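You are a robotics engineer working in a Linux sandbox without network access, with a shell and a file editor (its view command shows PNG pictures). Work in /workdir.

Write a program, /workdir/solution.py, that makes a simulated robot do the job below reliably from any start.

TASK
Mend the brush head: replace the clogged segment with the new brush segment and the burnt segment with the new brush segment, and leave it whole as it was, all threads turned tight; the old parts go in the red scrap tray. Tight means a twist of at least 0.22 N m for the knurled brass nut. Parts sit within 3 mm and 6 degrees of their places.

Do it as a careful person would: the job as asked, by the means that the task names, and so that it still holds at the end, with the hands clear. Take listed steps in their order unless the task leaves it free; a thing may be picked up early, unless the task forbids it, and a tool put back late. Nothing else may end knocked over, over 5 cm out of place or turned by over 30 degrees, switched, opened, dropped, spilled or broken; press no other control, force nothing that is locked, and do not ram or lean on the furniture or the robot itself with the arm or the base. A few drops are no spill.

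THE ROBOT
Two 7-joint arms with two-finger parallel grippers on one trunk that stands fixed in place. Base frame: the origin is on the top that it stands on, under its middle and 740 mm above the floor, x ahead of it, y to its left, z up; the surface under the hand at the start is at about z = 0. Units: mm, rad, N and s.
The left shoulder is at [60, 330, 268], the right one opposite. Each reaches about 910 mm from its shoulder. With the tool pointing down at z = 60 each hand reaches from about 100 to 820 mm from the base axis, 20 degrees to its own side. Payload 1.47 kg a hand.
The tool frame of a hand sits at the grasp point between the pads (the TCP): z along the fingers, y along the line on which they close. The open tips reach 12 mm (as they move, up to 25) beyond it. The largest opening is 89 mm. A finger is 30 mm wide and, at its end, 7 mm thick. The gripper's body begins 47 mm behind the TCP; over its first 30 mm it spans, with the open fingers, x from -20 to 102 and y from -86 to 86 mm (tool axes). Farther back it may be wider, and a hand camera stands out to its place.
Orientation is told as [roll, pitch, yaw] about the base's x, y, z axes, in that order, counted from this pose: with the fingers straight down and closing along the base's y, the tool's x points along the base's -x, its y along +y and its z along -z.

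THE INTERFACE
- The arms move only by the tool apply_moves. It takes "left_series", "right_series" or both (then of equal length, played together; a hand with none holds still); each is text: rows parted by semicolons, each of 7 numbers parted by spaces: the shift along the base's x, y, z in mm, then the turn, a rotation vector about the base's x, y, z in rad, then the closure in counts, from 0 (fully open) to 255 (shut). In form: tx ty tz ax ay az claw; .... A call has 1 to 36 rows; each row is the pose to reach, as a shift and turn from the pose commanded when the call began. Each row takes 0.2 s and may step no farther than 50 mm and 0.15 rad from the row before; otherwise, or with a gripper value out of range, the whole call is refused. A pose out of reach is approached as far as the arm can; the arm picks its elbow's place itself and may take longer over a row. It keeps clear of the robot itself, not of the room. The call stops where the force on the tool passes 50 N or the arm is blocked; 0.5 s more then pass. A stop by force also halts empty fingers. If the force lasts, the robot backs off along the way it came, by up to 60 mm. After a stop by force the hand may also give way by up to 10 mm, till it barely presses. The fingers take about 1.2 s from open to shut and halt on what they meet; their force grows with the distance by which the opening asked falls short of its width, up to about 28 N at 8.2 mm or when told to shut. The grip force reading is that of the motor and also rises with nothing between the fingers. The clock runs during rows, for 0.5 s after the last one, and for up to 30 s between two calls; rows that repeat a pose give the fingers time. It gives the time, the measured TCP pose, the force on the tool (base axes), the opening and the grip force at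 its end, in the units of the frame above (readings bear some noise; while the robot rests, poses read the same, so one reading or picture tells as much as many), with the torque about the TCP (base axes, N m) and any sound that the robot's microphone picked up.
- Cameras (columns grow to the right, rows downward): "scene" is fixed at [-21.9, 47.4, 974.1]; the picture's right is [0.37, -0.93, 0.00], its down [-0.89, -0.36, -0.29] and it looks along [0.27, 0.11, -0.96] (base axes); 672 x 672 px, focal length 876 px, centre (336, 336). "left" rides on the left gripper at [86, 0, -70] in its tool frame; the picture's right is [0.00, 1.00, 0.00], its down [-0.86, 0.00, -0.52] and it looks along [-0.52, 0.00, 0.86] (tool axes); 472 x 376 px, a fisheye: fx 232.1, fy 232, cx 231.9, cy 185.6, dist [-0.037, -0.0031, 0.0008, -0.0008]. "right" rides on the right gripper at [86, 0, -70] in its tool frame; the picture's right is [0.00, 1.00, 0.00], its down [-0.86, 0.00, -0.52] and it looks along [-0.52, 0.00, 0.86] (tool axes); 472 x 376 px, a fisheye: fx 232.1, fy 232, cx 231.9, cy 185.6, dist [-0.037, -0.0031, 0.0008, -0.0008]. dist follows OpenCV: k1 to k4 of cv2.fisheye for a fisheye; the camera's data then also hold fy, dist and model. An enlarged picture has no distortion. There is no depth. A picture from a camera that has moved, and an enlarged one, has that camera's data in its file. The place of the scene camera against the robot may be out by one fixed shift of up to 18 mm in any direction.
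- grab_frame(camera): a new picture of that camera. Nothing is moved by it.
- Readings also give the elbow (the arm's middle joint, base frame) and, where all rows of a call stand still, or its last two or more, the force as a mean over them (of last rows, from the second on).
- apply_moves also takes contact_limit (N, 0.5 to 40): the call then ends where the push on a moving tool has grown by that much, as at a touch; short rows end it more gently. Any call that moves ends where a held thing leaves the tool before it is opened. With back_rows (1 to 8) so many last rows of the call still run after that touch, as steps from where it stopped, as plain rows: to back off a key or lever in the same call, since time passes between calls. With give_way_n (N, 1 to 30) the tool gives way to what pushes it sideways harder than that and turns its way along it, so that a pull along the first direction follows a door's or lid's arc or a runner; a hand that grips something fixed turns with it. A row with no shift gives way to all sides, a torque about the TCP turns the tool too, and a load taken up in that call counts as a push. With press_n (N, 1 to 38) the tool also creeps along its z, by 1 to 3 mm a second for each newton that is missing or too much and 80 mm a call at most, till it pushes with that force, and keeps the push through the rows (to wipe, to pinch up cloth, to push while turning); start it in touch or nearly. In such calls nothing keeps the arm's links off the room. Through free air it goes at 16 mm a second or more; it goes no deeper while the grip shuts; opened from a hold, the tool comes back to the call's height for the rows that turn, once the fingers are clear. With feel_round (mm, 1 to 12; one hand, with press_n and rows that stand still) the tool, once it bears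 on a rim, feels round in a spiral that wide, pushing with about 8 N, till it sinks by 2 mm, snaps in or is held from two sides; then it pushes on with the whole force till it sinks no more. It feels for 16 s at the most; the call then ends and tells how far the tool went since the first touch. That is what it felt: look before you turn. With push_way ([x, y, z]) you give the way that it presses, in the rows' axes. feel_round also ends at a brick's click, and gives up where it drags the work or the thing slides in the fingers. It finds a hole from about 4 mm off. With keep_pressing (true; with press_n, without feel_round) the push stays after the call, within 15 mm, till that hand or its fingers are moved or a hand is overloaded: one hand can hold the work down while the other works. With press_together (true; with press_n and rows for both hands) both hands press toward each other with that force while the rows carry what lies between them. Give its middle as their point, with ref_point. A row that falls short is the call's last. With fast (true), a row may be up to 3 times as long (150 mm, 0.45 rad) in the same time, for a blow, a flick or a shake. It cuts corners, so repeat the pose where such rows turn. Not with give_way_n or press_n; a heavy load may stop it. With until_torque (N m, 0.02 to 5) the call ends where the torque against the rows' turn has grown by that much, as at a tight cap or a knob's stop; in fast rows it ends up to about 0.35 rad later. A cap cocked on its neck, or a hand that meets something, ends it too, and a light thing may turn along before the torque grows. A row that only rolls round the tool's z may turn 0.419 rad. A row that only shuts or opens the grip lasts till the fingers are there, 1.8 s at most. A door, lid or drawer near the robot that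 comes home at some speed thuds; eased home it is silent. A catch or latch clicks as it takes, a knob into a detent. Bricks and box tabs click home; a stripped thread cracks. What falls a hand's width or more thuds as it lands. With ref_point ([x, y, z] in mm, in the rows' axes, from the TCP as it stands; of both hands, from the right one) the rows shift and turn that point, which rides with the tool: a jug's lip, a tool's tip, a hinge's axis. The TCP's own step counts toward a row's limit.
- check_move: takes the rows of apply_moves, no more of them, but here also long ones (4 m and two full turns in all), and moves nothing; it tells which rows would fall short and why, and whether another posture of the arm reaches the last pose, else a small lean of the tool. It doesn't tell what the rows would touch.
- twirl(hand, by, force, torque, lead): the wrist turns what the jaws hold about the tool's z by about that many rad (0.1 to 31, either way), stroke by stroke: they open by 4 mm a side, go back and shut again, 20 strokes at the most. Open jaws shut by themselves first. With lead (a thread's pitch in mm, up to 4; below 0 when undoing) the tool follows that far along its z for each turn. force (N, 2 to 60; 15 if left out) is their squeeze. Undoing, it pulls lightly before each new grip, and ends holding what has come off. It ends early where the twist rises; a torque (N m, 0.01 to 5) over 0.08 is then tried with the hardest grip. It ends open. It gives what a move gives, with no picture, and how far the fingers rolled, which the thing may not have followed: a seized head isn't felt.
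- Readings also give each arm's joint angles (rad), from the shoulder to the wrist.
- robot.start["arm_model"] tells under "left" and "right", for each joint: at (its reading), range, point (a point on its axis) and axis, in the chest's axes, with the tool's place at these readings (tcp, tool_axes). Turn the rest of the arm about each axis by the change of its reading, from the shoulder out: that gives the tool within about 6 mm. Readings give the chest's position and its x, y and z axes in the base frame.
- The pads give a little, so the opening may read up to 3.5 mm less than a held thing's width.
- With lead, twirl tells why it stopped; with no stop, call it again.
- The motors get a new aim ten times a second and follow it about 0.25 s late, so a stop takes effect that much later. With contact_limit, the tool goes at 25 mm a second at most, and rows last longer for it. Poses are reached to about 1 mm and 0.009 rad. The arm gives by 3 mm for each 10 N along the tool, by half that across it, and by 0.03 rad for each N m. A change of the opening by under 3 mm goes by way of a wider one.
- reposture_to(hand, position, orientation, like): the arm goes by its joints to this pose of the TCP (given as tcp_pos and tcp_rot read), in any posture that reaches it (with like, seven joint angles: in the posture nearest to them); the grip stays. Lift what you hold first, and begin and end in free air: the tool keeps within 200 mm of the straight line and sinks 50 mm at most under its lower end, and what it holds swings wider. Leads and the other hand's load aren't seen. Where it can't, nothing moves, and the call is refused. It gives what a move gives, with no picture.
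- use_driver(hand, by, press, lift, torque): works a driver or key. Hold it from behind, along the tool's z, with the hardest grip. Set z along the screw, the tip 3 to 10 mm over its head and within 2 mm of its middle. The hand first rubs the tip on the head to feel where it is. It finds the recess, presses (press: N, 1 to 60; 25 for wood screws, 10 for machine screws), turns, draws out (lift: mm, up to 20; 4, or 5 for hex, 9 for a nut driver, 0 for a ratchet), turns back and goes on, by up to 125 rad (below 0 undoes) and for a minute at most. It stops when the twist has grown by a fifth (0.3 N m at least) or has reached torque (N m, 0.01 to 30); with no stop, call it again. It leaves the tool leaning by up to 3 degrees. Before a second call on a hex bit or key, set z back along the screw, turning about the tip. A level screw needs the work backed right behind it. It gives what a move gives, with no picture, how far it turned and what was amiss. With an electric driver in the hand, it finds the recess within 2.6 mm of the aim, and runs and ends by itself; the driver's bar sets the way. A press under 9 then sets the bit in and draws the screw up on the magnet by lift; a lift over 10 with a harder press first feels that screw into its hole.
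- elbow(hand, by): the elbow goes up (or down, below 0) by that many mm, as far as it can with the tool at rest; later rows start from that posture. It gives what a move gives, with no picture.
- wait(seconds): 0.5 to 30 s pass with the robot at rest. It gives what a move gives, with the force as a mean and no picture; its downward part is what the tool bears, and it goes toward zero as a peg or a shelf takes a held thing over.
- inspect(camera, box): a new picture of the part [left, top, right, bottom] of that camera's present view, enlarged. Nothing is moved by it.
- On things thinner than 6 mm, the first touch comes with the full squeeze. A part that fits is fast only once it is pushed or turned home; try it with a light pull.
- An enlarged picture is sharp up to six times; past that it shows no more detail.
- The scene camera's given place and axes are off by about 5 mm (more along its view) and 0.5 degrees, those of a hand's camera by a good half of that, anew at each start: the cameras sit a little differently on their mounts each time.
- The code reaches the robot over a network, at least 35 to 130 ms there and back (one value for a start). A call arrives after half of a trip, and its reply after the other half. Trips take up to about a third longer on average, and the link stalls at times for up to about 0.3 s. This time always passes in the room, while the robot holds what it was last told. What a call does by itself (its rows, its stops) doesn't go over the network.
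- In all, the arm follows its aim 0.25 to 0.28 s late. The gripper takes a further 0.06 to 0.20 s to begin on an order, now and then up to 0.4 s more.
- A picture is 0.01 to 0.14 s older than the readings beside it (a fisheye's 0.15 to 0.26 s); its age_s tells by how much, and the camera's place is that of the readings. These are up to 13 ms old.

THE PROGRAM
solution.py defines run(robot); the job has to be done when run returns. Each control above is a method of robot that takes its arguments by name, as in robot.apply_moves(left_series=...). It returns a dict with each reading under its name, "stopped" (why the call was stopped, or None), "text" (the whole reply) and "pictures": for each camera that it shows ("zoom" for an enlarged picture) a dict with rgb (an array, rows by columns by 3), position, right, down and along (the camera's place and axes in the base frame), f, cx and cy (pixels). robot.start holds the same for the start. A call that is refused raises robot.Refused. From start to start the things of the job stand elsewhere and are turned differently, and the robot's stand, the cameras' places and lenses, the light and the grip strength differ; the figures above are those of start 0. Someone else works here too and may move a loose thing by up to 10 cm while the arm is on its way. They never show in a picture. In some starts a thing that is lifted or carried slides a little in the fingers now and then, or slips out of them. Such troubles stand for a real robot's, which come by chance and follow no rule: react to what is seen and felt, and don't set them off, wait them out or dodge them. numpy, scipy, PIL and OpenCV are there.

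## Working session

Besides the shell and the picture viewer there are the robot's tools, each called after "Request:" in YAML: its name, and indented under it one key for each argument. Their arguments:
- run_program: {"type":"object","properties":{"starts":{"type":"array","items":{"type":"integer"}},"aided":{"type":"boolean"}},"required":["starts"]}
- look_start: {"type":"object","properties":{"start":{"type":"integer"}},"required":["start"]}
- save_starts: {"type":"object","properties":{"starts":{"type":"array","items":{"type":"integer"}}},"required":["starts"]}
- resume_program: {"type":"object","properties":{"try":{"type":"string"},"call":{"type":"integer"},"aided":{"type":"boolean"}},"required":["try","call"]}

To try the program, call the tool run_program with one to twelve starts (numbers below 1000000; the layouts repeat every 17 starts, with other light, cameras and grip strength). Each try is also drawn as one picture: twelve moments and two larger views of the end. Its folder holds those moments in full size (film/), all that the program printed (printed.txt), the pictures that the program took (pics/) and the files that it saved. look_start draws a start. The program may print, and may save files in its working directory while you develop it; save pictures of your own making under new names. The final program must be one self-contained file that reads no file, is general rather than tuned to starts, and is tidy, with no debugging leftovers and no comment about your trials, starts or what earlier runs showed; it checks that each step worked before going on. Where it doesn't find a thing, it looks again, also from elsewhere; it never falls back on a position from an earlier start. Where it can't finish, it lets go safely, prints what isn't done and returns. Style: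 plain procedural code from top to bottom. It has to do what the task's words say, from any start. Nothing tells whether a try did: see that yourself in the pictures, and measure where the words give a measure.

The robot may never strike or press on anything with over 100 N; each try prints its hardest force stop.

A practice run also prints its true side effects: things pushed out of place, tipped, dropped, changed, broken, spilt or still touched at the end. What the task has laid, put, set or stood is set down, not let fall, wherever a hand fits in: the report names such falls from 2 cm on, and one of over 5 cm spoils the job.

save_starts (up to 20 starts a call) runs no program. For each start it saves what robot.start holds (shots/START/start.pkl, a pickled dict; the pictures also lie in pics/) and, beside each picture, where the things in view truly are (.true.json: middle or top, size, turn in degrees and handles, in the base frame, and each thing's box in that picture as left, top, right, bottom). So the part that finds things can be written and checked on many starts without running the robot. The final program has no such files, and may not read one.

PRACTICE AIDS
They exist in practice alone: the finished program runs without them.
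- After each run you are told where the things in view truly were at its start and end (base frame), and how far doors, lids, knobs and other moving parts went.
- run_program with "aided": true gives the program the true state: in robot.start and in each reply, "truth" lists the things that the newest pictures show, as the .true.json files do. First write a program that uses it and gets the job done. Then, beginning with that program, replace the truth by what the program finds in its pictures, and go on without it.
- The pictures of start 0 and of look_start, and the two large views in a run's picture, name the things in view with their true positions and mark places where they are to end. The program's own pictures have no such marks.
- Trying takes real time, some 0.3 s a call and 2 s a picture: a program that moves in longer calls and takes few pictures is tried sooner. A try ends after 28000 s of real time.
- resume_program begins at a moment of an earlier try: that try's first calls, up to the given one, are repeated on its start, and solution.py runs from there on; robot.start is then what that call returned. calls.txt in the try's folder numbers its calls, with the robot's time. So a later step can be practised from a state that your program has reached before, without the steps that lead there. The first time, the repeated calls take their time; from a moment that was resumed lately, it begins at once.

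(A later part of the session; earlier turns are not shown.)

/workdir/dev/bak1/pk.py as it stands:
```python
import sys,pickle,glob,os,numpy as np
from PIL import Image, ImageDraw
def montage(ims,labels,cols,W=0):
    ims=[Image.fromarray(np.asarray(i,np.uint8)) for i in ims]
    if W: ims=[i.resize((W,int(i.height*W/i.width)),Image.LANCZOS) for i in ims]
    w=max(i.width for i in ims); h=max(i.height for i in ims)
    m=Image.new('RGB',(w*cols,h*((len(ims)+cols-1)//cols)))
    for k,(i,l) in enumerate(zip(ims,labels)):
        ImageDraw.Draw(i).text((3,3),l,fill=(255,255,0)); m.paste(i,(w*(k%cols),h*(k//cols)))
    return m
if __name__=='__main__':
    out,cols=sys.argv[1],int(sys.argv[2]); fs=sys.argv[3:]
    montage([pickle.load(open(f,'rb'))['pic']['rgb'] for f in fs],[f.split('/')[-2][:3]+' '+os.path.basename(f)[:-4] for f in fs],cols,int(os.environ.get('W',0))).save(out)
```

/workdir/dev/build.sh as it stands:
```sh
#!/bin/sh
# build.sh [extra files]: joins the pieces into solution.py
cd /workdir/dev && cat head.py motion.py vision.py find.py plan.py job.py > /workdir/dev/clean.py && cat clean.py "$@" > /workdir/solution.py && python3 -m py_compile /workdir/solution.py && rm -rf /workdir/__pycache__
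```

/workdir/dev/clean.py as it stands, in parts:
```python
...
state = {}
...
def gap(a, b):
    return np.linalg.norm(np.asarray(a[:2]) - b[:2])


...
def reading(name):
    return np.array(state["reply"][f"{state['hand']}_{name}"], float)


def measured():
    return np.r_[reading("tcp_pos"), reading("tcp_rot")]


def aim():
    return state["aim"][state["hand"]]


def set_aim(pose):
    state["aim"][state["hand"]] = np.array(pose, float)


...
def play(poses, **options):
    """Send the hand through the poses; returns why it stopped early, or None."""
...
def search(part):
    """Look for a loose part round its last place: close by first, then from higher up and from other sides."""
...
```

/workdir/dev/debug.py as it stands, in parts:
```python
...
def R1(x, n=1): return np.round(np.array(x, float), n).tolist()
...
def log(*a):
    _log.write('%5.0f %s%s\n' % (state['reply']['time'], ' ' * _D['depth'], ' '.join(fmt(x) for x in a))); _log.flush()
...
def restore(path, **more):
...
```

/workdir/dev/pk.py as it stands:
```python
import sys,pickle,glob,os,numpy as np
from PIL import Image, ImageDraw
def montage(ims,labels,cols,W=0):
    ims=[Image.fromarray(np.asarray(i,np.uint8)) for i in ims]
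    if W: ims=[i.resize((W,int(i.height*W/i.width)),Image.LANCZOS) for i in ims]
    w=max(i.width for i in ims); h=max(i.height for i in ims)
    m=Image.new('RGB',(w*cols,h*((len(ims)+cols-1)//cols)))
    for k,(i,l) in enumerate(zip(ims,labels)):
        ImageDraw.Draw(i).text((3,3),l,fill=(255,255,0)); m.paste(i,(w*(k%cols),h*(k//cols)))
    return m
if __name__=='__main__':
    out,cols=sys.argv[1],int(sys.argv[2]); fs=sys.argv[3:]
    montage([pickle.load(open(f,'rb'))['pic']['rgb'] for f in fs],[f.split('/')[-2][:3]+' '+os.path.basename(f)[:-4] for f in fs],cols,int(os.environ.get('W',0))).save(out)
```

```bash
cd /workdir; cat dev/find.py; cat dev/vision.py
```

```text
# ---------------------------------------------------------------- finding things
YAWS = np.arange(48) * np.pi / 24
ATTITUDES = [(0, 0), (np.pi / 2, 0), (-np.pi / 2, 0), (0, 1.56), (0, -1.83), (np.pi, 0)]


def find_head(pictures):
    """The middle of the blue disc that has orange bristles round it, or None."""
    best, place = 0.25, None
    for picture in pictures:
        grid, low = plan_view(picture, (300, 0), 58, 600, 4.0)
        _, high = plan_view(picture, (300, 0), 85, 600, 4.0)
        blue, orange = sample(picture["maps"]["blue"], low), sample(picture["maps"]["orange"], high)
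        score = (disc_mean(blue, 48 / 4) - disc_mean(blue, 110 / 4)) * (disc_mean(orange, 88 / 4) > 0.08)
        if score.max() > best:
            best, place = score.max(), peaks(score, grid, 0.25, 100)[0]
    return place


def bristle_tops(picture, name, yaws):
    """The mean of a colour map over the bristles' tops at these places round the head."""
    patch = np.array([[POCKET_RADIUS + x, y, BRISTLE_TOP - 3] for x in range(-10, 11, 4) for y in range(-10, 11, 4)])
    return np.array([sample(picture["maps"][name], project(picture, placed(patch, at(state["head"], 0, yaw)))[None]).mean()
                     for yaw in yaws])


def name_segments(pictures):
    """Find how the head is turned; returns what each pocket holds (clogged bristles are grey, burnt ones black)."""
    yaws = np.arange(120) * np.pi / 60
    orange = sum(bristle_tops(picture, "orange", yaws) for picture in pictures)
    state["head"][5] = np.angle(np.sum(orange * np.exp(6j * yaws))) / 6
    yaws = state["head"][5] + np.arange(6) * np.pi / 3
    orange, value = (np.mean([bristle_tops(picture, name, yaws) for picture in pictures], axis=0)
                     for name in ("orange", "value"))
    worn = sorted(np.flatnonzero(orange < 0.3), key=lambda index: value[index])
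    if len(worn) != 2:
        raise Trouble(f"{len(worn)} worn segments were seen on the head instead of two")
    names = dict(zip(worn, ("burnt segment", "clogged segment")))
    return [names.get(index, "good segment") for index in range(6)]


def find_tray(picture, near, reach):
    """The tray's pose, or None."""
    turns = [(0, 0, yaw) for yaw in np.arange(60) * np.pi / 60]
    for xy in blobs(picture, "red", 60, 25, near, reach)[:3]:
        pose, quality, _ = match(picture, [(TRAY, "red")], xy, turns, 40)
        if quality > 0.33:
            return pose
    return None


def turns_of(part):
    """The ways in which a loose part may lie."""
    if part["round"]:
        return [(0, 0, 0)] + [(np.pi / 2, 0, yaw) for yaw in YAWS if part["fallen"] and is_small(part)]
    return [(*attitude, yaw) for attitude in (ATTITUDES if part["fallen"] else ATTITUDES[:1]) for yaw in YAWS]


def match_part(part, picture, xy):
    """As match, for a part that is seen at xy and lies on the bench, or on the disc that was laid aside."""
    floor, eye = 0.0, picture["position"]
    for other in state["parts"]:
        if other is not part and other["name"] == "clamp disc" and other["place"] == "bench":
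            for radius, _, top in (solid.max(axis=0) for solid, _ in other["pieces"]):
                floor = top if gap(xy + (eye[:2] - xy) * top / eye[2], other["pose"]) < radius else floor
    pose, quality, fits = match({**picture, "position": eye - [0, 0, floor]}, part["pieces"],
                                xy + (eye[:2] - xy) * floor / eye[2], turns_of(part), mirrors=part["mirrors"])
    pose[2] += floor
    fits[:, 3] += floor
    return pose, quality, fits


def sightings(part, picture, near, reach, close=False):
    """What looks like the part and is not the head or another known thing, as (quality, pose, fits), best first.

    In a close picture a round part that lies flat is also judged, and placed, by its outline."""
    picture, colour = masked(picture, [placed(WHOLE_HEAD, state["head"])]), part["pieces"][0][1]
    if part["name"] == "washer":
        # The head's foot plate is grey too, but far darker.
        plate = np.zeros_like(picture["maps"]["seen"])
        paint(plate, picture, placed(ring(PLATTER_RADIUS + 2, 0, 12), state["head"]), 1)
        picture["maps"]["grey"] *= 1 - plate * picture["maps"]["black"]
    if is_nut(part) and close:
        # Straight under the camera its face glares nearly white.
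        glare, eye = np.zeros_like(picture["maps"]["seen"]), picture["position"]
        paint(glare, picture, ring(0.3 * eye[2], part["top"]) + [*eye[:2], 0], 1)
        picture["maps"]["brass"] += glare * (picture["maps"]["grey"] - picture["maps"]["dark"])
    radius, z = (part["radius"], 0.7 * part["top"]) if part["round"] else (17, 32)
    taken = [(other["pose"], 28) for other in state["parts"] if other is not part and other["place"] in ("bench", "tray")
             and (other["pieces"][0][1] == colour or colour == "grey" and not other["round"])]
    taken += [(other["pose"], 12) for other in state["parts"] if is_nut(part) and other["name"] == "washer"]
    taken += [(state["head"], 68 if close and not part["worn"] else 84), *((shoulder, 80) for shoulder in SHOULDER.values())]
    places = [xy for xy in blobs(picture, colour, radius, z, near, reach, 0.5 - 0.4 * part["mirrors"] * part["fallen"])
              if on_mat(xy) > -10 and all(gap(xy, place) > size for place, size in taken)]
    found = []
    for xy in sorted(places, key=lambda xy: gap(xy, near))[:8]:
        pose, quality, fits = match_part(part, picture, xy)
        quality += 0.28 * part["mirrors"] * any(pose[3:5])
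        if close and part["round"]:
            flat, _, agree = fit_edges([picture], [part["outline"]], fits[0, 1:], [0, 1], (7, 4, 2, 1))
            agree /= max(sample(picture["maps"]["seen"], project(picture, placed(ring(radius + 2, z), flat))[None]).mean(), 0.5)
            if agree > 0.7 or not any(pose[3:5]):
                pose, quality, fits[:, 1:] = flat, (quality + agree) / 2, flat
        if quality > (0.45 if close else 0.35) and on_mat(middle_of(part, pose)) > (0 if close else -10):
            found.append((quality, pose, fits))
    return sorted(found, key=lambda sighting: gap(sighting[1], near) / 400 - sighting[0])


def shows_boss(picture, pose):
    """Whether the nut that lies flat at the pose has the dark line of its boss on its upper face."""
    rays = np.array([ring(radius, 15) for radius in np.arange(7.5, 14.6, 0.25)])
    shade = sample(picture["maps"]["brightness"], project(picture, placed(rays, pose))) + 1e-3
    level = np.minimum(np.maximum.accumulate(shade), np.maximum.accumulate(shade[::-1])[::-1])
    return np.median((1 - shade / level).max(axis=0)) > 0.045


def locate(part, picture, near, reach):
    """Find a loose part in the picture within reach of a place, and note its pose."""
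    found = sightings(part, picture, near, reach, close=True)
    if not found:
        return False
    _, pose, fits = found[0]
    stayed = gap(middle_of(part, pose), middle_of(part, part["pose"])) < 13
    part["scores"] = fits[:, 0] / np.abs(fits[:, 0]).max() + stayed * part["scores"]
    pose = fits[part["scores"].argmax(), 1:]
    if part["worn"] and not any(pose[3:5]):
        # All of one colour, it hardly shows toe from heel, so it keeps the way round that it had.
        pose[5] = part["pose"][5] + wrap(2 * (pose[5] - part["pose"][5])) / 2
    if is_nut(part) and not any(pose[3:5]) and shows_boss(picture, pose):
        pose, _, _ = fit_edges([picture], [part["outline"]], pose + [0, 0, part["top"], np.pi, 0, 0], [0, 1], (4, 2, 1))
    part["pose"] = pose
    return True


def strange(part, picture):
    """Where the picture shows the part's colour on the head, although the head without it has another there."""
    colour = "dark" if part["worn"] else part["pieces"][0][1]
    alike = ("grey", "dark") if colour in ("grey", "dark") else (colour,)
    solids = [(placed(solid, other["pose"]), shade) for other in state["parts"] if other["place"] == "head"
              for solid, shade in other["pieces"]] + [(placed(STUD, state["head"]), "grey")]
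    expected = np.ones_like(picture["maps"]["seen"])
    paint(expected, picture, placed(PLATTER, state["head"]), colour == "grey")
    for solid, shade in sorted(solids, key=lambda piece: piece[0][:, 2].max()):
        paint(expected, picture, solid, shade in alike)
    return picture["maps"][colour] * (1 - cv2.dilate(expected, np.ones((5, 5))))


def ringed(picture, pixels):
    """For each place of a plan view in mm steps, how much of a washer's two edges shows round it."""
    down, across = np.gradient(cv2.GaussianBlur(sample(picture["maps"]["brightness"], pixels), (0, 0), 0.7))
    field = (across + 1j * down) ** 2 / (across ** 2 + down ** 2 + 0.015 ** 2)
    offset = np.arange(-16, 17) + 1j * np.arange(-16, 17)[:, None]
    weight = sum(np.exp(-((np.abs(offset) - radius) / 0.7) ** 2) for radius in (6.5, 14))
    kernel = weight / weight.sum() * np.exp(2j * np.angle(offset))
    return cv2.filter2D(field.real, -1, kernel.real) + cv2.filter2D(field.imag, -1, kernel.imag)


def find_on_head(part, pictures):
    """The middle of a part that lies on the head, from where pictures from three sides agree on it; or None."""
    views, radius = [strange(part, picture) for picture in pictures], 0.9 * part["radius"] if part["round"] else 16
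    points, scores = [], []
    for z in np.arange(PLATTER_TOP + 3, BRISTLE_TOP + min(part["radius"], 25), 2.0):
        planes = [plan_view(picture, state["head"], z, 135) for picture in pictures]
        shades = np.sort([sample(view, pixels) for view, (_, pixels) in zip(views, planes)], axis=0)
        score = disc_mean(0.3 * shades[0] + 0.7 * shades[1], radius)
        if part["name"] == "washer":
            rings = np.sort([ringed(picture, plan_view(picture, state["head"], z + 4, 135)[1]) for picture in pictures], axis=0)
            score = np.maximum(score, 0.37 * (rings[1] + rings[2]))
        near = np.linalg.norm(planes[0][0] - state["head"][:2], axis=2) < PLATTER_RADIUS
        scores.append(score[near])
        points.append(np.c_[planes[0][0][near], np.full(near.sum(), z)])
    points, scores = np.concatenate(points), np.concatenate(scores)
    best = (scores > 0.93 * scores.max()) & (np.linalg.norm(points - points[scores.argmax()], axis=1) < 40)
    return points[best].mean(axis=0) if scores.max() > 0.4 else None


# ---------------------------------------------------------------- pictures
COLOURS = ("mat", "red", "orange", "brass", "blue", "grey", "dark")
MAT_COLOUR = np.array([0.78, 1.0, 0.79])
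BEHIND = -1e4  # the pixel given for a point that is not in front of the camera


def ramp(values, low, high):
    return np.clip((values - low) / (high - low), 0.0, 1.0)


def white_balance(rgb):
    """The gains that undo a camera's colour cast, from the green mat in one of its pictures."""
    r, g, b = np.moveaxis(rgb.astype(float), 2, 0)
    mat = (r + b < 1.8 * g) & (r < 1.1 * g) & (g > 50)
    if mat.mean() < 0.05:
        return np.ones(3)
    gains = MAT_COLOUR / np.median(rgb[mat], axis=0)
    return gains / gains[1]


def colour_maps(rgb, gains):
    """How much each pixel looks like each material (0 to 1), and plain shades to find edges in."""
    rgb = np.minimum(rgb * gains, 255 * gains.min()).astype(np.float32)
    r, g, b = np.moveaxis(rgb, 2, 0)
    smooth = cv2.GaussianBlur(rgb, (0, 0), 1.0)
    hue, _, value = np.moveaxis(cv2.cvtColor(smooth, cv2.COLOR_RGB2HSV), 2, 0)
    hue = (hue + 60) % 360 - 60
    strength = (value - smooth.min(axis=2)) / (value + 12)

    def band(low, high, least):
        return ramp(hue, low - 3, low + 3) * ramp(-hue, -high - 3, -high + 3) * ramp(strength, least - 0.06, least + 0.06)

    level = np.percentile(value, 75)
    maps = {"mat": band(70, 160, 0.11) * ramp(value, 0.2 * level, 0.32 * level),
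            "red": band(-20, 7, 0.33) * ramp(value, 0.25 * level, 0.4 * level),
            "orange": band(9, 31, 0.4), "brass": band(31, 58, 0.36), "blue": band(205, 250, 0.33)}
    maps["grey"] = np.clip(1 - sum(maps.values()), 0, 1)
    maps["dark"] = maps["grey"] * ramp(-value, -1.0 * level, -0.75 * level)
    maps["black"] = ramp(-value, -0.6 * level, -0.45 * level)
    maps.update(seen=np.ones_like(value), value=value, brightness=np.sqrt(b + g) / 10,
                darkness=-np.sqrt(r + g + b) / 12, blueness=(b - r) / (b + r + 30), redness=2 * (r - g) / (r + g + 30))
    return maps


def paint(image, picture, solid, value):
    pixels = project(picture, solid)
    ahead = pixels[pixels[:, 0] != BEHIND].astype(np.int32)
    if len(ahead):
        cv2.fillConvexPoly(image, cv2.convexHull(ahead), float(value))


def masked(picture, solids):
    """The picture with what these solids hide counted as unseen."""
    maps, seen = dict(picture["maps"]), np.ones_like(picture["maps"]["seen"])
    for solid in solids:
        paint(seen, picture, solid, 0)
    for name in (*COLOURS, "seen"):
        maps[name] = maps[name] * seen
    return {**picture, "maps": maps}


def prepared(picture, hand=None, load=()):
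    """The picture with its colour maps; a hand's picture without its own fingers and their load."""
    picture = {**picture, "hand": hand, "maps": colour_maps(picture["rgb"], state["gains"][hand or "scene"])}
    if hand is None:
        return picture
    pose = np.r_[state["reply"][f"{hand}_tcp_pos"], state["reply"][f"{hand}_tcp_rot"]]
    picture["tool"] = turn_of(pose[3:])
    return masked(picture, [placed(solid, pose) for solid in [*finger_solids(state["reply"][f"{hand}_opening"]), *load]])


def photo(camera=None):
    camera, part = camera or state["hand"], state["held"]
    picture = state["robot"].grab_frame(camera=camera)["pictures"][camera]
    load = [placed(solid, pose_of(np.linalg.inv(part["grip"]))) for solid, _ in part["pieces"]] if part else []
    return prepared(picture, None if camera == "scene" else camera, load)


def close_up(point, radius):
    """An enlarged picture by the hand at work that shows about `radius` mm round the point."""
    hand = state["hand"]
    lens = {**state["robot"].start["pictures"][hand], "hand": None}
    then = np.r_[state["robot"].start[f"{hand}_tcp_pos"], state["robot"].start[f"{hand}_tcp_rot"]]
    point = (frame(then) @ np.linalg.inv(frame(measured())) @ np.r_[point[:3], 1])[:3]
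    half = int(np.clip(lens["f"] * np.arctan(radius / np.linalg.norm(point - lens["position"])), 45, 130))
    size = np.array(lens["rgb"].shape[1::-1])
    x, y = np.clip(project(lens, point), half, size - half).astype(int).tolist()
    reply = state["robot"].inspect(camera=hand, box=[x - half, y - half, x + half, y + half])
    return prepared(reply["pictures"]["zoom"], hand)


def camera_of(picture, mount=None):
    """The camera's place and axes, corrected by how it really sits on the hand."""
    position, axes = picture["position"], np.array([picture[k] for k in ("right", "down", "along")])
    if picture["hand"] is None:
        return position, axes
    mount = state["mount"][picture["hand"]] if mount is None else mount
    turn = Rotation.from_rotvec(picture["tool"] @ mount[3:]).as_matrix()
    return position + picture["tool"] @ mount[:3], axes @ turn.T


def project(picture, points, mount=None):
    position, axes = camera_of(picture, mount)
    local = (np.asarray(points, float) - position) @ axes.T
    side = np.maximum(np.hypot(local[..., 0], local[..., 1]), 1e-9)
    angle = np.arctan2(side, local[..., 2])
    if picture.get("model") == "fisheye":
        radius = angle * (1 + sum(k * angle ** (2 * n + 2) for n, k in enumerate(picture["dist"])))
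    else:
        radius = np.tan(np.minimum(angle, 1.45))
    focal = np.array([picture["f"], picture.get("fy", picture["f"])])
    pixels = local[..., :2] * (radius / side)[..., None] * focal + [picture["cx"], picture["cy"]]
    return np.where(angle[..., None] < 1.4, pixels, BEHIND)


def sample(image, pixels):
    pixels = np.asarray(pixels, np.float32) - 0.5
    return cv2.remap(image, pixels[..., 0], pixels[..., 1], cv2.INTER_LINEAR, borderValue=0)


def edges_of(picture, solid, shade, colour, pose, reach, mount=None):
    """Look for a convex solid's outline within reach (mm) of where the pose puts it.

    Returns the solid's points on the outline, the pixels found, the normals and the weights."""
    corners = project(picture, placed(solid, pose), mount)
    hull = cv2.convexHull(corners.astype(np.float32), returnPoints=False).ravel()
    loop = np.r_[hull, hull[0]]
    length = np.r_[0, np.cumsum(np.linalg.norm(np.diff(corners[loop], axis=0), axis=1))]
    stations = np.linspace(0, length[-1], 100, endpoint=False) + length[-1] / 200
    side = np.searchsorted(length, stations) - 1
    points = np.stack([np.interp(stations, length, solid[loop, k]) for k in range(3)], axis=1)
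    pixels = project(picture, placed(points, pose), mount)
    along = corners[loop[side + 1]] - corners[loop[side]]
    along /= np.linalg.norm(along, axis=1, keepdims=True)
    normals = along[:, ::-1] * [1, -1]
    normals *= np.sign(np.sum(normals * (pixels - corners[hull].mean(axis=0))))
    reach *= picture["f"] / np.linalg.norm(pose[:3] - picture["position"])
    offsets = np.arange(-reach - 2, reach + 2.01, 0.25)
    lines = pixels[:, None] + offsets[:, None] * normals[:, None]
    profile = sum(sample(picture["maps"][shade], lines + k * along[:, None]) for k in (-1.5, 0, 1.5)) / 3
    fall = -gaussian_filter1d(profile, 3.5, axis=1, order=1, mode="nearest")
    best = np.argmax(fall * np.exp(-0.5 * (offsets / reach) ** 2), axis=1)
    rows = np.arange(len(best))
    for _ in range(3):
        best = np.clip(best, 1, len(offsets) - 2)
        best = best + np.sign(fall[rows, best + 1] - fall[rows, best - 1]).astype(int) * (
            np.maximum(fall[rows, best + 1], fall[rows, best - 1]) > fall[rows, best])
    size = np.array(picture["rgb"].shape[1::-1])
    inside = np.all((lines > 2) & (lines < size - 2), axis=(1, 2)) & (np.abs(offsets[best]) < reach + 1)
    weights = ramp(fall[rows, best], 0.002, 0.012) * inside * sample(picture["maps"]["seen"], lines).min(axis=1)
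    pixels = pixels + offsets[best, None] * normals
    return points, pixels, normals, weights * sample(picture["maps"][colour], (pixels - 3.5 * normals)[None])[0]


def fit_edges(pictures, model, pose, free, reaches, mount=None):
    """Refine the free ones of the pose's six numbers (and the mount, if given) on the model's outlines.

    The model lists (solid, shade, colour). Returns the pose, the mount and the share of edges that agree."""
    def unpack(x):
        moved = np.array(pose, float)
        moved[free] = x[:len(free)]
        return moved, (None if mount is None else x[len(free):])

    def misses(x, found):
        moved, sitting = unpack(x)
        return np.concatenate([weights * np.sum((project(picture, placed(points, moved), sitting) - pixels) * normals, axis=1)
                               for picture, points, pixels, normals, weights in found])

    def cost(x, found, scale):
        prior = [] if mount is None else x[len(free):] / [3, 3, 3, 0.005, 0.005, 0.005]
        return np.r_[scale * np.arctan(misses(x, found) / scale), prior]

    x = np.r_[np.array(pose, float)[free], [] if mount is None else mount]
    for reach in reaches:
        moved, sitting = unpack(x)
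        found = [(picture, *edges_of(picture, *piece, moved, reach, sitting)) for picture in pictures for piece in model]
        x = least_squares(cost, x, args=(found, max(0.8, reach)), x_scale="jac", max_nfev=12).x
    weights = np.concatenate([item[4] for item in found])
    agree = np.mean((np.abs(misses(x, found)) < weights) & (weights > 0.2))
    return *unpack(x), agree


def plan_view(picture, centre, z, half, step=1.0):
    """For a square of the level plane at height z (rows along y), where each point lies in the picture."""
    ticks = np.arange(-half, half + step / 2, step)
    x, y = np.meshgrid(centre[0] + ticks, centre[1] + ticks)
    return np.dstack([x, y]), project(picture, np.dstack([x, y, np.full_like(x, z)]))


def disc_mean(image, radius):
    ticks = np.arange(-int(radius), int(radius) + 1)
    kernel = (np.hypot(*np.meshgrid(ticks, ticks)) <= radius).astype(np.float32)
    return cv2.filter2D(image, -1, kernel / kernel.sum(), borderType=cv2.BORDER_CONSTANT)


def peaks(score, grid, least, apart):
    """The best places of a score, best first, each at least `apart` mm from the others."""
    found, score = [], score.copy()
    while score.max() > least and len(found) < 40:
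        near = np.linalg.norm(grid - grid.reshape(-1, 2)[score.argmax()], axis=2) < apart
        found.append(grid[near & (score > 0.9 * score.max())].mean(axis=0))
        score[near] = 0
    return found


def blobs(picture, colour, radius, z, centre, reach, fill=0.5):
    """Places within reach of the centre where a patch of this colour and radius has mat or tray round it."""
    step = 3.0
    grid, pixels = plan_view(picture, centre, z, reach + radius + 40, step)
    shade = sample(picture["maps"][colour], pixels)
    ground = sample(picture["maps"]["mat"] + picture["maps"]["red"] * (colour != "red"), pixels)
    inner, outer = disc_mean(shade, 0.8 * radius / step), disc_mean(shade, (radius + 40) / step)
    score = (inner - outer) * (inner > fill) * (disc_mean(ground, (radius + 40) / step) > 0.12)
    return peaks(score * (np.abs(grid - centre[:2]).max(axis=2) < reach), grid, fill / 2, 2 * radius)


def match(picture, pieces, xy, turns, slack=16, mirrors=0.0):
    """The resting pose near xy whose outline and colours fit the picture best, and how well (1 at best).

    Also returns, for each of the turns, its score followed by its best pose."""
    corners = np.concatenate([solid for solid, _ in pieces])
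    eye = camera_of(picture)[0]
    z = 0.5 * corners[:, 2].max()
    size = int(np.linalg.norm(corners - [0, 0, z], axis=1).max() * 1.5) + 6
    _, pixels = plan_view(picture, xy, z, size + slack)
    view = {name: sample(picture["maps"][name], pixels) for name in (*COLOURS, "seen")}
    evidence = {colour: 1.3 * view[colour] - 0.3 * view["seen"] - 0.7 * view["mat"] for _, colour in pieces}
    best, fits = (-np.inf,), []
    for turn in turns:
        turned = placed(corners, np.r_[0, 0, 0, turn])
        middle = (turned.min(axis=0) + turned.max(axis=0))[:2] / 2
        pose = np.r_[xy - middle, -turned[:, 2].min() if any(turn[:2]) else 0.0, turn]
        masks = {colour: np.zeros((2 * size + 1,) * 2, np.float32) for colour in evidence}
        for solid, colour in sorted(pieces, key=lambda piece: placed(piece[0], pose)[:, 2].mean()):
            points = placed(solid, pose)
            rays = points[points[:, 2] >= mirrors * points[:, 2].max() - 0.01] - eye
            flat = eye[:2] + rays[:, :2] * (z - eye[2]) / rays[:, 2:] - xy + size
            hull = cv2.convexHull(np.round(flat * 16).astype(np.int32))
            for name, mask in masks.items():
                cv2.fillConvexPoly(mask, hull, float(name == colour), shift=4)
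        score = sum(cv2.matchTemplate(evidence[name], mask, cv2.TM_CCORR) for name, mask in masks.items())
        _, top, _, (x, y) = cv2.minMaxLoc(score)
        pose[:2] += [x - slack, y - slack]
        fits.append([top, *pose])
        if top > best[0]:
            best = (top, pose, sum(masks.values()), x, y)
    top, pose, body, x, y = best
    halo = cv2.dilate(body, np.ones((13, 13))) > cv2.dilate(body, np.ones((5, 5)))
    spill = view[pieces[0][1]][y:y + len(body), x:x + len(body)][halo].mean()
    return pose, top / body.sum() - spill, np.array(fits)
```

```bash
cd /workdir; W=420 python3 dev/pk.py pics/a.png 3 runs/059_start120/s031* runs/059_start120/s032* runs/059_start120/s033* runs/059_start120/s034* runs/059_start120/s035* runs/059_start120/s045*; grep -n "leant" runs/059_start120/log.txt | cut -c1-600
```

```text
563: 1160   REPLY apply_moves {} stopped= stopped in row 19 (right hand): the arm was blocked (forearm on something outside); the commanded pose is now the measured one | the right forearm leant on something, up to 69 N / hardest press of base, trunk or arm so far: 68 N / stops so far: 1
```

View /workdir/pics/a.png

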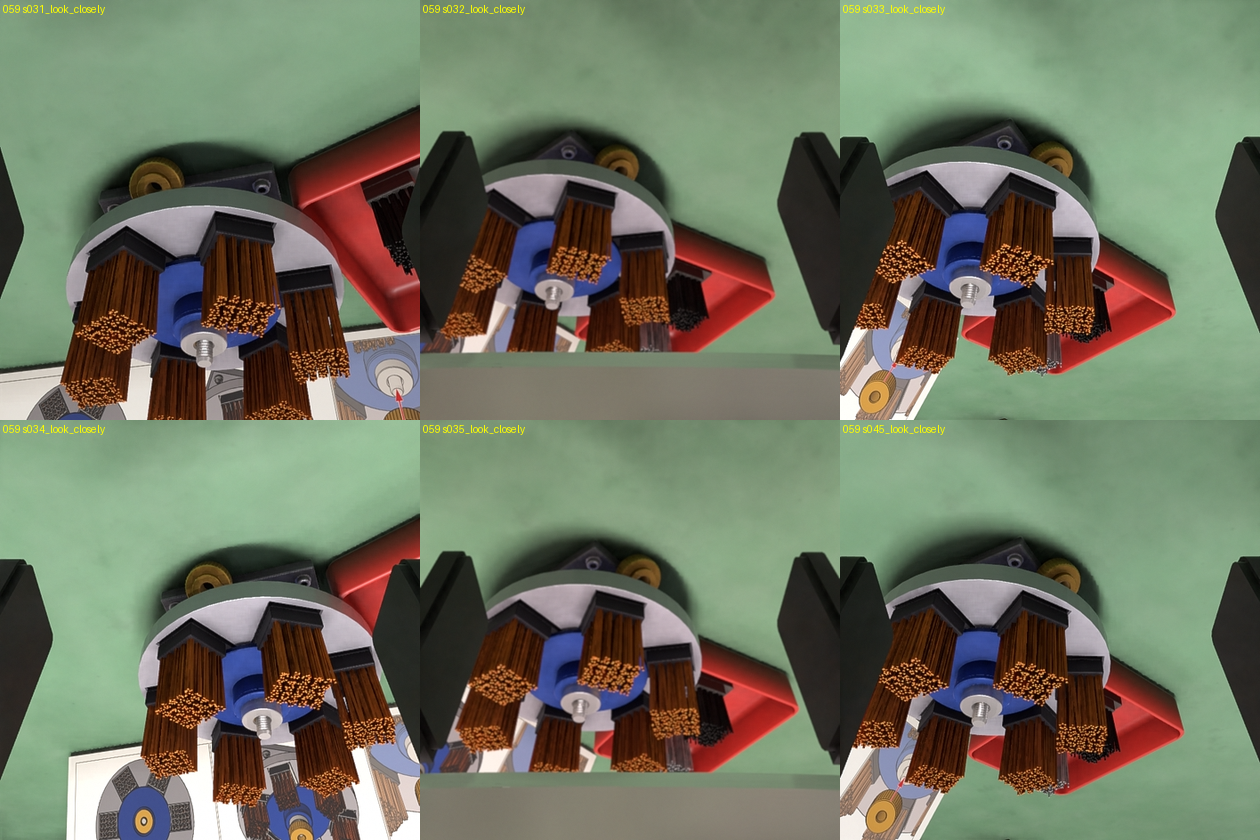

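```bash
cd /workdir; awk '$2>=590 && $2<=646' runs/059_start120/calls.txt; tail -12 runs/059_start120/calls.txt; ls runs/059_start120/film; grep -l "left the tool\|slipped out" runs/*/log.txt | wc -l; for f in $(grep -l "slipped out" runs/*/log.txt); do echo "$(echo $f | cut -d/ -f2): $(grep -m1 -B3 'slipped out' $f | grep -E 'REPLY|slipped' | sed 's/REPLY apply_moves//; s/stopped= stopped in//; s/the commanded.*//' | cut -c1-110 | tr '\n' ';')"; done
```

```text
307 592.8 s apply_moves
308 592.8 s inspect
309 593.2 s check_move
310 600.9 s apply_moves
311 602.6 s apply_moves
312 604.6 s apply_moves
313 610.0 s apply_moves
314 612.7 s apply_moves
315 614.5 s apply_moves
316 616.9 s apply_moves
317 618.6 s apply_moves
318 621.0 s apply_moves
319 625.0 s apply_moves
320 626.6 s apply_moves
321 626.7 s check_move
322 626.8 s check_move
323 629.1 s apply_moves
324 636.9 s apply_moves
325 639.9 s apply_moves
326 643.1 s apply_moves
327 643.1 s inspect
328 643.4 s check_move
582 1148.6 s inspect
583 1148.7 s check_move
584 1152.1 s apply_moves
585 1152.1 s inspect
586 1152.3 s check_move
587 1159.8 s apply_moves
588 1159.9 s inspect
589 1160.0 s check_move
590 1160.1 s check_move
591 1165.8 s apply_moves
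592 1165.9 s check_move
593 1168.2 s apply_moves
00_0s.png
01_45s.png
02_83s.png
03_127s.png
04_184s.png
05_261s.png
06_412s.png
07_573s.png
08_748s.png
09_881s.png
10_1028s.png
11_1168s.png
25
021_start17:   170   {}  row 7 (right hand): the held thing left the tool; ;  172  ! go_to_best Dropped the washer slipped out of the fingers;
021_start25:   163   {}  row 8 (left hand): the held thing left the tool; ;  165  ! go_to_best Dropped the washer slipped out of the fingers;
024_start17:   629    {}  row 5 (right hand): the held thing left the tool; ;  630   ! go_to_best Dropped the brass nut slipped out of the fingers;
024_start25:   444    {}  row 11 (left hand): the held thing left the tool; ;  447  ! centre_over_stud Dropped the washer slipped out of the fingers;
024_start47:   163  ! go_to_best Dropped the washer slipped out of the fingers;
026_start51:   167  ! go_to_best Dropped the washer slipped out of the fingers;
026_start54:   475    {}  row 9 (right hand): the held thing left the tool; ;  477  ! centre_over_stud Dropped the washer slipped out of the fingers;
026_start65:   170   {}  row 8 (right hand): the held thing left the tool; ;  173  ! go_to_best Dropped the washer slipped out of the fingers;
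028_start5001:   146   ! feel Dropped the brass nut slipped out of the fingers;
029_start5004:   685    {}  row 11 (left hand): the held thing left the tool; ;  687  ! centre_over_stud Dropped the brass nut slipped out of the fingers;
029_start5017:   451   {}  row 19 (left hand): the held thing left the tool; ;  456 ! seat_segment Dropped the good segment slipped out of the fingers;
030_start5017:   172   {}  row 17 (left hand): the held thing left the tool; ;  177  ! go_to_best Dropped the washer slipped out of the fingers;
030_start5020:   280   {}  row 9 (left hand): the held thing left the tool; ;  282  ! go_to_best Dropped the washer slipped out of the fingers;
030_start5021:   348   {}  row 11 (left hand): the held thing left the tool; ;  352 ! seat_segment Dropped the good segment slipped out of the fingers;
030_start5022:   755    {}  row 12 (left hand): the held thing left the tool; ;  758  ! centre_over_stud Dropped the brass nut slipped out of the fingers;
034_start5022:   804    {}  row 10 (left hand): the held thing left the tool; ;  806   ! go_to_best Dropped the brass nut slipped out of the fingers;
036_start6012:   480    {}  row 11 (left hand): the held thing left the tool; ;  483  ! centre_over_stud Dropped the washer slipped out of the fingers;
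051_start6015:   394    {}  row 27 (right hand): the held thing left the tool; ;  400   ! go_to_best Dropped the good segment slipped out of the fingers;
051_start6016:   199   {}  row 6 (right hand): the held thing left the tool; ;  201  ! go_to_best Dropped the clamp disc slipped out of the fingers;
051_start6019:   354    {}  row 11 (left hand): the held thing left the tool; ;  356   ! go_to_best Dropped the washer slipped out of the fingers;
051_start6020:   140  ! go_to_best Dropped the brass nut slipped out of the fingers;
051_start6022:   463    {}  row 10 (left hand): the held thing left the tool; ;  466  ! centre_over_stud Dropped the washer slipped out of the fingers;
059_start120:   484    {}  row 12 (left hand): the held thing left the tool; ;  487  ! centre_over_stud Dropped the brass nut slipped out of the fingers;
```

```bash
cd /workdir; cat > dev/t15.py <<'EOF'
import glob,re,numpy as np
num=r'(-?[\d.]+)'
for f in sorted(glob.glob('runs/*/log.txt')):
    L=open(f).read().split('\n')
    for i,l in enumerate(L):
        if '> go_after' in l:
            name=l.split('go_after ')[1].strip()
            prev=[x for x in L[max(0,i-8):i] if 'FORCED' in x]
            if prev: m=re.search(r'\['+num+' '+num+' '+num,prev[-1]); kind='staged'
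            else:
                prev=[x for x in L[:i] if 'close_on' in x]
                if not prev: continue
                m=re.search(r'\['+num+' '+num+' '+num,prev[-1]); kind='natural'
            p=np.array([float(v) for v in m.groups()])
            nxt=next((x for x in L[i:] if re.search('locate %s True|find_on_head %s \['%(name,name),x)),'')
            m=re.search(r'\['+num+',? '+num+',? '+num+r'(.*)',nxt)
            if not m: print(name,kind,f.split('/')[1],p,'not found'); continue
            q=np.array([float(v) for v in m.groups()[:3]])
            print(name,kind,f.split('/')[1],p.round(),'->',q.round(),'d %.0f'%np.linalg.norm((q-p)[:2]),'HEAD' if 'on_head' in nxt else '', 'edge' if '1.57' in m[4] else 'flip' if '3.14 0' in m[4] else '')
EOF
python3 dev/t15.py 2>/dev/null | grep "^brass nut" | cut -c11-150 | sort -k1,1 -s; python3 dev/t15.py 2>/dev/null | grep -v "^brass nut" | grep natural | cut -c1-150
```

```text
natural 028_start5001 [264. 251. 114.] -> [270.  29.   0.] d 223  
natural 029_start5004 [343. 213.  27.] -> [342. 159.   0.] d 54  
natural 030_start5022 [339. 212.  26.] -> [270.  98.   0.] d 134  
natural 030_start5022 [267. -63.  26.] -> [268. -65.   0.] d 3  
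natural 030_start5022 [266. -63.  26.] -> [338.  84.  71.] d 163 HEAD 
natural 030_start5022 [308. 252.  30.] -> [273. 211.   0.] d 54  
natural 034_start5022 [264.  98.  29.] -> [270.  97.  16.] d 6  flip
natural 034_start5022 [253. -56.  30.] -> [267. -71.  16.] d 21  flip
natural 051_start6016 [242.  98.  26.] -> [269.  57.  16.] d 49  flip
natural 051_start6020 [435. 131. 114.] -> [471. 140.  68.] d 37 HEAD 
natural 059_start120 [363. 266.  26.] -> [365. 180.  17.] d 86  edge
staged 024_start35 [435. 130. 162.] -> [397. 123.  78.] d 38 HEAD 
staged 024_start36 [466. 139. 162.] -> [468. 145.  71.] d 6 HEAD 
staged 024_start39 [481. 178. 162.] -> [482. 180. 108.] d 2 HEAD 
staged 024_start42 [309. 205. 162.] -> [313. 313.   0.] d 108  
staged 024_start43 [ 356. -120.  162.] -> [368. -97.  73.] d 26 HEAD 
staged 036_start6003 [305.  62. 162.] -> [298. -40.   0.] d 102  
staged 036_start6004 [266. 231. 162.] -> [266. 213.  72.] d 19 HEAD 
staged 036_start6005 [373. 248. 133.] -> [436. 171.   0.] d 99  
staged 036_start6007 [338.4 213.4 162. ] not found
staged 036_start6009 [269. 141.  54.] -> [271. 141.   0.] d 2  
staged 036_start6010 [ 487. -226.   94.] -> [ 490. -330.    0.] d 104  
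staged 051_start6013 [ 509. -194.  162.] -> [443. -56.  16.] d 154  flip
staged 051_start6015 [190.  90. 162.] -> [197. 190.  16.] d 100  flip
staged 051_start6017 [413. 285. 148.] -> [469. 192.  17.] d 108  edge
staged 051_start6019 [387. 223. 162.] -> [323. 395.  16.] d 184  flip
staged 051_start6021 [265. 242. 162.] -> [264. 215.  71.] d 27 HEAD 
staged 051_start6024 [340. 212.  31.] -> [341. 212.   0.] d 1  
staged 051_start6025 [340. 211.  35.] -> [340. 211.   0.] d 0  
staged 051_start6025 [339. 210.  94.] -> [339. 211.   0.] d 1  
staged 056_start7001 [218. 149. 162.] -> [ 529. -160.   17.] d 438  edge
staged 056_start7002 [241.  98. 128.] -> [230. 127.  16.] d 32  flip
staged 056_start7002 [230. 114. 157.] -> [233. 126.  16.] d 13  flip
staged 056_start7003 [416.  251.3 162. ] not found
staged 056_start7004 [210.  96. 162.] -> [217.  73.   0.] d 24  
staged 056_start7005 [362. 267.  54.] -> [363. 266.   0.] d 1  
staged 056_start7005 [363. 266. 162.] -> [364. 188.   0.] d 78  
staged 056_start7006 [413. 119. 162.] -> [407. 119.  71.] d 6 HEAD 
staged 056_start7006 [366. 320.  76.] -> [377. 298.   0.] d 25  
staged 056_start7007 [265.  33.  49.] -> [264.  33.   0.] d 1  
staged 056_start7007 [263.  32. 162.] -> [258.  77.  16.] d 45  flip
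staged 056_start7008 [398. 101. 162.] -> [372. 120.  67.] d 33 HEAD 
staged 056_start7009 [411. 282.  74.] -> [410. 282.   0.] d 0  
staged 056_start7009 [409. 281.  74.] -> [393. 266.  16.] d 23  flip
staged 056_start7010 [341. 201. 162.] -> [166.  30.  16.] d 245  flip
staged 056_start7010 [153.  43. 118.] -> [189. 118.  17.] d 83  edge
washer natural 024_start25 [132.  20.  26.] -> [370. -44. 120.] d 246 HEAD 
washer natural 024_start25 [369. -44. 133.] -> [370. -44. 120.] d 1 HEAD 
washer natural 024_start25 [369. -44. 133.] -> [370. -45. 120.] d 2 HEAD 
washer natural 024_start25 [370. -45. 133.] -> [370. -44. 120.] d 0 HEAD 
washer natural 024_start25 [370. -45. 133.] -> [370. -45. 120.] d 1 HEAD 
washer natural 024_start25 [369. -46. 133.] -> [370. -45. 120.] d 1 HEAD 
washer natural 024_start25 [370. -45. 133.] -> [370. -44. 120.] d 1 HEAD 
washer natural 024_start25 [370. -44. 133.] -> [369. -45. 120.] d 1 HEAD 
washer natural 024_start25 [369. -45. 133.] -> [370. -45. 120.] d 0 HEAD 
washer natural 024_start25 [368. -45. 133.] -> [370. -45. 120.] d 1 HEAD 
clamp disc natural 024_start35 [434. 130.  98.] -> [436. 133.  60.] d 3 HEAD 
clamp disc natural 024_start35 [434. 130.  98.] -> [435. 134.  60.] d 3 HEAD 
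clamp disc natural 024_start35 [434. 130.  98.] -> [436. 133.  60.] d 3 HEAD 
clamp disc natural 024_start35 [434. 130.  98.] -> [435. 133.  60.] d 3 HEAD 
clamp disc natural 024_start35 [434. 130.  98.] -> [435. 133.  60.] d 3 HEAD 
burnt segment natural 024_start39 [418. 194.  93.] -> [444. 112.  57.] d 86 HEAD 
burnt segment natural 024_start39 [418. 194.  93.] -> [443. 112.  58.] d 86 HEAD 
burnt segment natural 024_start39 [443. 112. 121.] -> [444. 112.  57.] d 0 HEAD 
burnt segment natural 024_start39 [443. 112. 121.] -> [444. 112.  57.] d 1 HEAD 
burnt segment natural 024_start39 [443. 112. 121.] -> [444. 112.  58.] d 0 HEAD 
burnt segment natural 024_start39 [443. 113. 112.] -> [444. 112.  58.] d 1 HEAD 
burnt segment natural 024_start39 [443. 113. 112.] -> [444. 112.  58.] d 1 HEAD 
burnt segment natural 024_start39 [444. 112. 112.] -> [444. 112.  58.] d 0 HEAD 
burnt segment natural 024_start39 [444. 112. 112.] -> [444. 112.  58.] d 0 HEAD 
clogged segment natural 024_start42 [247. -58.  93.] -> [309. -28.  56.] d 69 HEAD 
clogged segment natural 024_start42 [247. -58.  93.] -> [309. -28.  56.] d 69 HEAD 
clogged segment natural 024_start42 [247. -58.  93.] -> [309. -28.  56.] d 69 HEAD 
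clogged segment natural 024_start42 [247. -58.  93.] -> [309. -28.  56.] d 69 HEAD 
clogged segment natural 024_start42 [247. -58.  93.] -> [309. -28.  56.] d 69 HEAD 
clogged segment natural 024_start42 [247. -58.  93.] -> [309. -28.  56.] d 69 HEAD 
clogged segment natural 024_start42 [247. -58.  93.] -> [309. -28.  56.] d 69 HEAD 
clogged segment natural 024_start42 [247. -58.  93.] -> [309. -28.  56.] d 69 HEAD 
clogged segment natural 024_start42 [247. -58.  93.] -> [309. -28.  56.] d 69 HEAD 
good segment natural 024_start44 [194. 132.  48.] -> [442. 159.  80.] d 250 HEAD 
good segment natural 024_start44 [194. 132.  48.] -> [442. 159.  80.] d 250 HEAD 
good segment natural 024_start44 [194. 132.  48.] -> [442. 160.  80.] d 250 HEAD 
good segment natural 024_start44 [194. 132.  48.] -> [443. 160.  80.] d 250 HEAD 
good segment natural 024_start44 [194. 132.  48.] -> [443. 160.  80.] d 250 HEAD 
good segment natural 024_start44 [194. 132.  48.] -> [443. 160.  80.] d 250 HEAD 
good segment natural 024_start44 [194. 132.  48.] -> [443. 159.  80.] d 250 HEAD 
good segment natural 024_start44 [194. 132.  48.] -> [443. 159.  80.] d 250 HEAD 
good segment natural 024_start44 [194. 132.  48.] -> [443. 160.  80.] d 250 HEAD 
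washer natural 024_start47 [400.  96.  98.] -> [380.  68.  63.] d 34 HEAD 
washer natural 024_start47 [359. 296.  31.] -> [354. 292.   5.] d 6  
washer natural 024_start47 [356. 291.  31.] -> [439.  21. 121.] d 283 HEAD 
washer natural 024_start47 [438.  22. 134.] -> [439.  21. 121.] d 1 HEAD 
washer natural 024_start47 [439.  21. 134.] -> [439.  21. 121.] d 0 HEAD 
washer natural 024_start47 [439.  21. 134.] -> [438.  21. 120.] d 1 HEAD 
washer natural 024_start47 [438.  21. 134.] -> [439.  21. 121.] d 1 HEAD 
washer natural 024_start47 [439.  22. 134.] -> [438.  21. 121.] d 1 HEAD 
washer natural 024_start47 [439.  21. 134.] -> [439.  21. 120.] d 1 HEAD 
washer natural 024_start47 [439.  21. 133.] -> [438.  21. 120.] d 1 HEAD 
washer natural 026_start51 [265. 250.  99.] -> [268. 283.  61.] d 33 HEAD 
clamp disc natural 026_start51 [251. -22.  32.] -> [172. 132.   0.] d 173  
washer natural 026_start54 [169.  27.  26.] -> [172.  22.   0.] d 6  
washer natural 026_start65 [265. 250.  99.] -> [302. 251.  60.] d 37 HEAD 
good segment natural 029_start5017 [ 343. -192.   47.] -> [384. -58.   0.] d 140  
washer natural 030_start5001 [233. 175.  84.] -> [233. 175.  56.] d 0 HEAD 
washer natural 030_start5001 [234. 175.  83.] -> [123.  96.   0.] d 136  
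washer natural 030_start5017 [435.2 131.1  98.2] not found
washer natural 030_start5019 [397.  97.  98.] -> [393. 107.  90.] d 11 HEAD 
washer natural 030_start5020 [300.  58.  26.] -> [297.  61.   0.] d 4  
good segment natural 030_start5020 [ 236. -142.   47.] -> [302. -26.   0.] d 133  
good segment natural 030_start5021 [267. -40.  61.] -> [267. -38.   0.] d 1  
washer natural 030_start5022 [283. -68.  26.] -> [280. -66.   0.] d 4  
clamp disc natural 036_start6004 [270. 259.  82.] -> [267. 253.  60.] d 6 HEAD 
washer natural 036_start6012 [354.   1.  26.] -> [331. -27.   0.] d 37  
good segment natural 051_start6014 [358.  38.  79.] -> [356.  37.  65.] d 2 HEAD 
good segment natural 051_start6015 [268. 126.  47.] -> [274.  84.  16.] d 43  
clamp disc natural 051_start6016 [265. 251.  84.] -> [265. 250.  60.] d 1 HEAD 
washer natural 051_start6019 [435. 130.  98.] -> [421. 101.  63.] d 33 HEAD 
washer natural 051_start6022 [319. -33.  26.] -> [314. -32.   0.] d 5  
```

View /workdir/runs/059_start120/film/11_1168s.png

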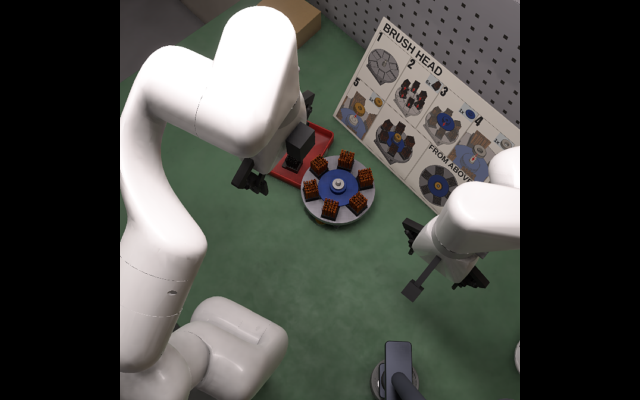

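```bash
cd /workdir/dev; cat > expc.py <<'EOF'

def mend(to_do):
    P = restore('059_start120/s033'); state['held'] = None
    state['hand'] = 'left'; rb = state['robot']
    print(R1(measured(), 2), reading('joint angles'), state['reply']['left_elbow'])
    set_aim([346.2, 222.9, 25.3, 0, 1.15, 2.07])
    end = np.array([372.8, 173.6])
    for xy in np.linspace(aim()[:2], end, 15)[1:]:
        r = play([np.r_[xy, aim()[2:]]] * 2)
        print(R1(measured(), 2), 'r %.1f' % gap(measured(), state['head']), reading('ft_force'), reading('wrist_torque'), r)
        if np.linalg.norm(reading('ft_force')) > 6: break
    r = rb.grab_frame(camera='left'); r = rb.grab_frame(camera='scene')
    print([(t['name'], t.get('centre')) for t in r['truth'] if 'nut' in t['name']])
    state['reply'] = rb.wait(seconds=0.5)
def stand_back(): pass
EOF
./build.sh debug.py expc.py
```

```text
(no output)
```

Request:
resume_program:
  try: "059_start120"
  call: 313
  aided: true

```text
start 120: the program ran to its end; ended at 619 s after 13 calls; force stops 0; side effects: none; picture: runs/060_start120/film.png
truly, at the start (base frame, mm): brush segment middle [264.0, -57.0, 26.0], turned 119.0 degrees; brush segment middle [450.0, 73.0, 72.0], turned -75.0 degrees; brush segment middle [493.0, 115.0, 72.0], turned -15.0 degrees; brush segment middle [477.0, 173.0, 72.0], turned 45.0 degrees; brush segment middle [185.0, 113.0, 26.0], turned 55.0 degrees; brush segment middle [377.0, 146.0, 72.0], turned 165.0 degrees; clamp disc middle [435.0, 131.0, 63.0], turned -135.0 degrees; steel washer middle [435.0, 131.0, 76.0], turned -135.0 degrees; knurled brass nut middle [435.0, 131.0, 88.0], turned -135.0 degrees; clogged segment middle [393.0, 88.0, 72.0], turned -135.0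 degrees; burnt segment middle [419.0, 189.0, 72.0], turned 105.0 degrees; red scrap tray top [548.0, 236.0, 4.0], turned -25.0 degrees; leaflet middle [582.0, -66.0, 133.0], turned -136.0 degrees; scrap tray middle [548.0, 236.0, 18.0], turned -25.0 degrees; thread paste tin middle [293.0, -392.0, 35.0], turned -140.0 degrees
truly, at the end (base frame, mm): brush segment middle [392.0, 88.0, 72.0], turned -135.0 degrees; brush segment middle [450.0, 73.0, 72.0], turned -75.0 degrees; brush segment middle [493.0, 115.0, 72.0], turned -15.0 degrees; brush segment middle [477.0, 173.0, 72.0], turned 45.0 degrees; brush segment middle [419.0, 188.0, 72.0], turned 105.0 degrees; brush segment middle [377.0, 146.0, 72.0], turned 165.0 degrees; clamp disc middle [435.0, 131.0, 63.0], turned -103.0 degrees; steel washer middle [434.0, 131.0, 76.0], turned -146.0 degrees; knurled brass nut middle [375.0, 169.0, 14.0], turned 33.0 degrees; clogged segment middle [587.0, 216.0, 30.0], turned 156.0 degrees; burnt segment middle [517.0, 247.0, 30.0], turned -114.0 degrees; red scrap tray top [548.0, 236.0, 4.0], turned -25.0 degrees; scrap tray middle [548.0, 236.0, 18.0], turned -25.0 degrees; leaflet middle [582.0, -66.0, 133.0], turned -136.0 degrees
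[346.3, 223.1, 25.3, 0.0, 1.15, 2.07] [ 1.258 -1.196 -1.953  2.958  0.894  0.017 -2.772] [19.9, 609.7, 358.6]
[348.5, 219.1, 25.2, 0.01, 1.15, 2.07] r 123.9 [-0.1  1.   0.7] [-0.04 -0.01 -0.02] None
[349.5, 215.7, 25.4, 0.0, 1.15, 2.07] r 120.8 [ 0.6 -0.1  0.6] [0.01 0.04 0.03] None
[352.1, 211.4, 25.2, 0.0, 1.15, 2.07] r 115.9 [-0.3 -1.1  0.6] [ 0.02  0.   -0.01] None
[353.9, 208.6, 25.2, 0.0, 1.15, 2.07] r 112.7 [-0.3 -0.2 -0.4] [ 0.   -0.02  0.  ] None
[355.1, 205.3, 25.2, 0.0, 1.15, 2.07] r 109.5 [ 0.1  0.6 -0.2] [-0.01  0.    0.02] None
[357.4, 202.1, 25.1, 0.0, 1.15, 2.07] r 105.7 [ 0.  -0.1 -0.7] [ 0.02  0.02 -0.01] None
[358.6, 198.8, 24.6, 0.01, 1.15, 2.07] r 102.5 [-0.4  1.6  0.1] [0.   0.04 0.  ] None
[360.8, 196.7, 23.8, 0.01, 1.15, 2.09] r 99.5 [-4.2  4.7 -2.9] [-0.09  0.02  0.13] None
[('knurled brass nut', [375.0, 169.0, 14.0])]
sim time 619
```

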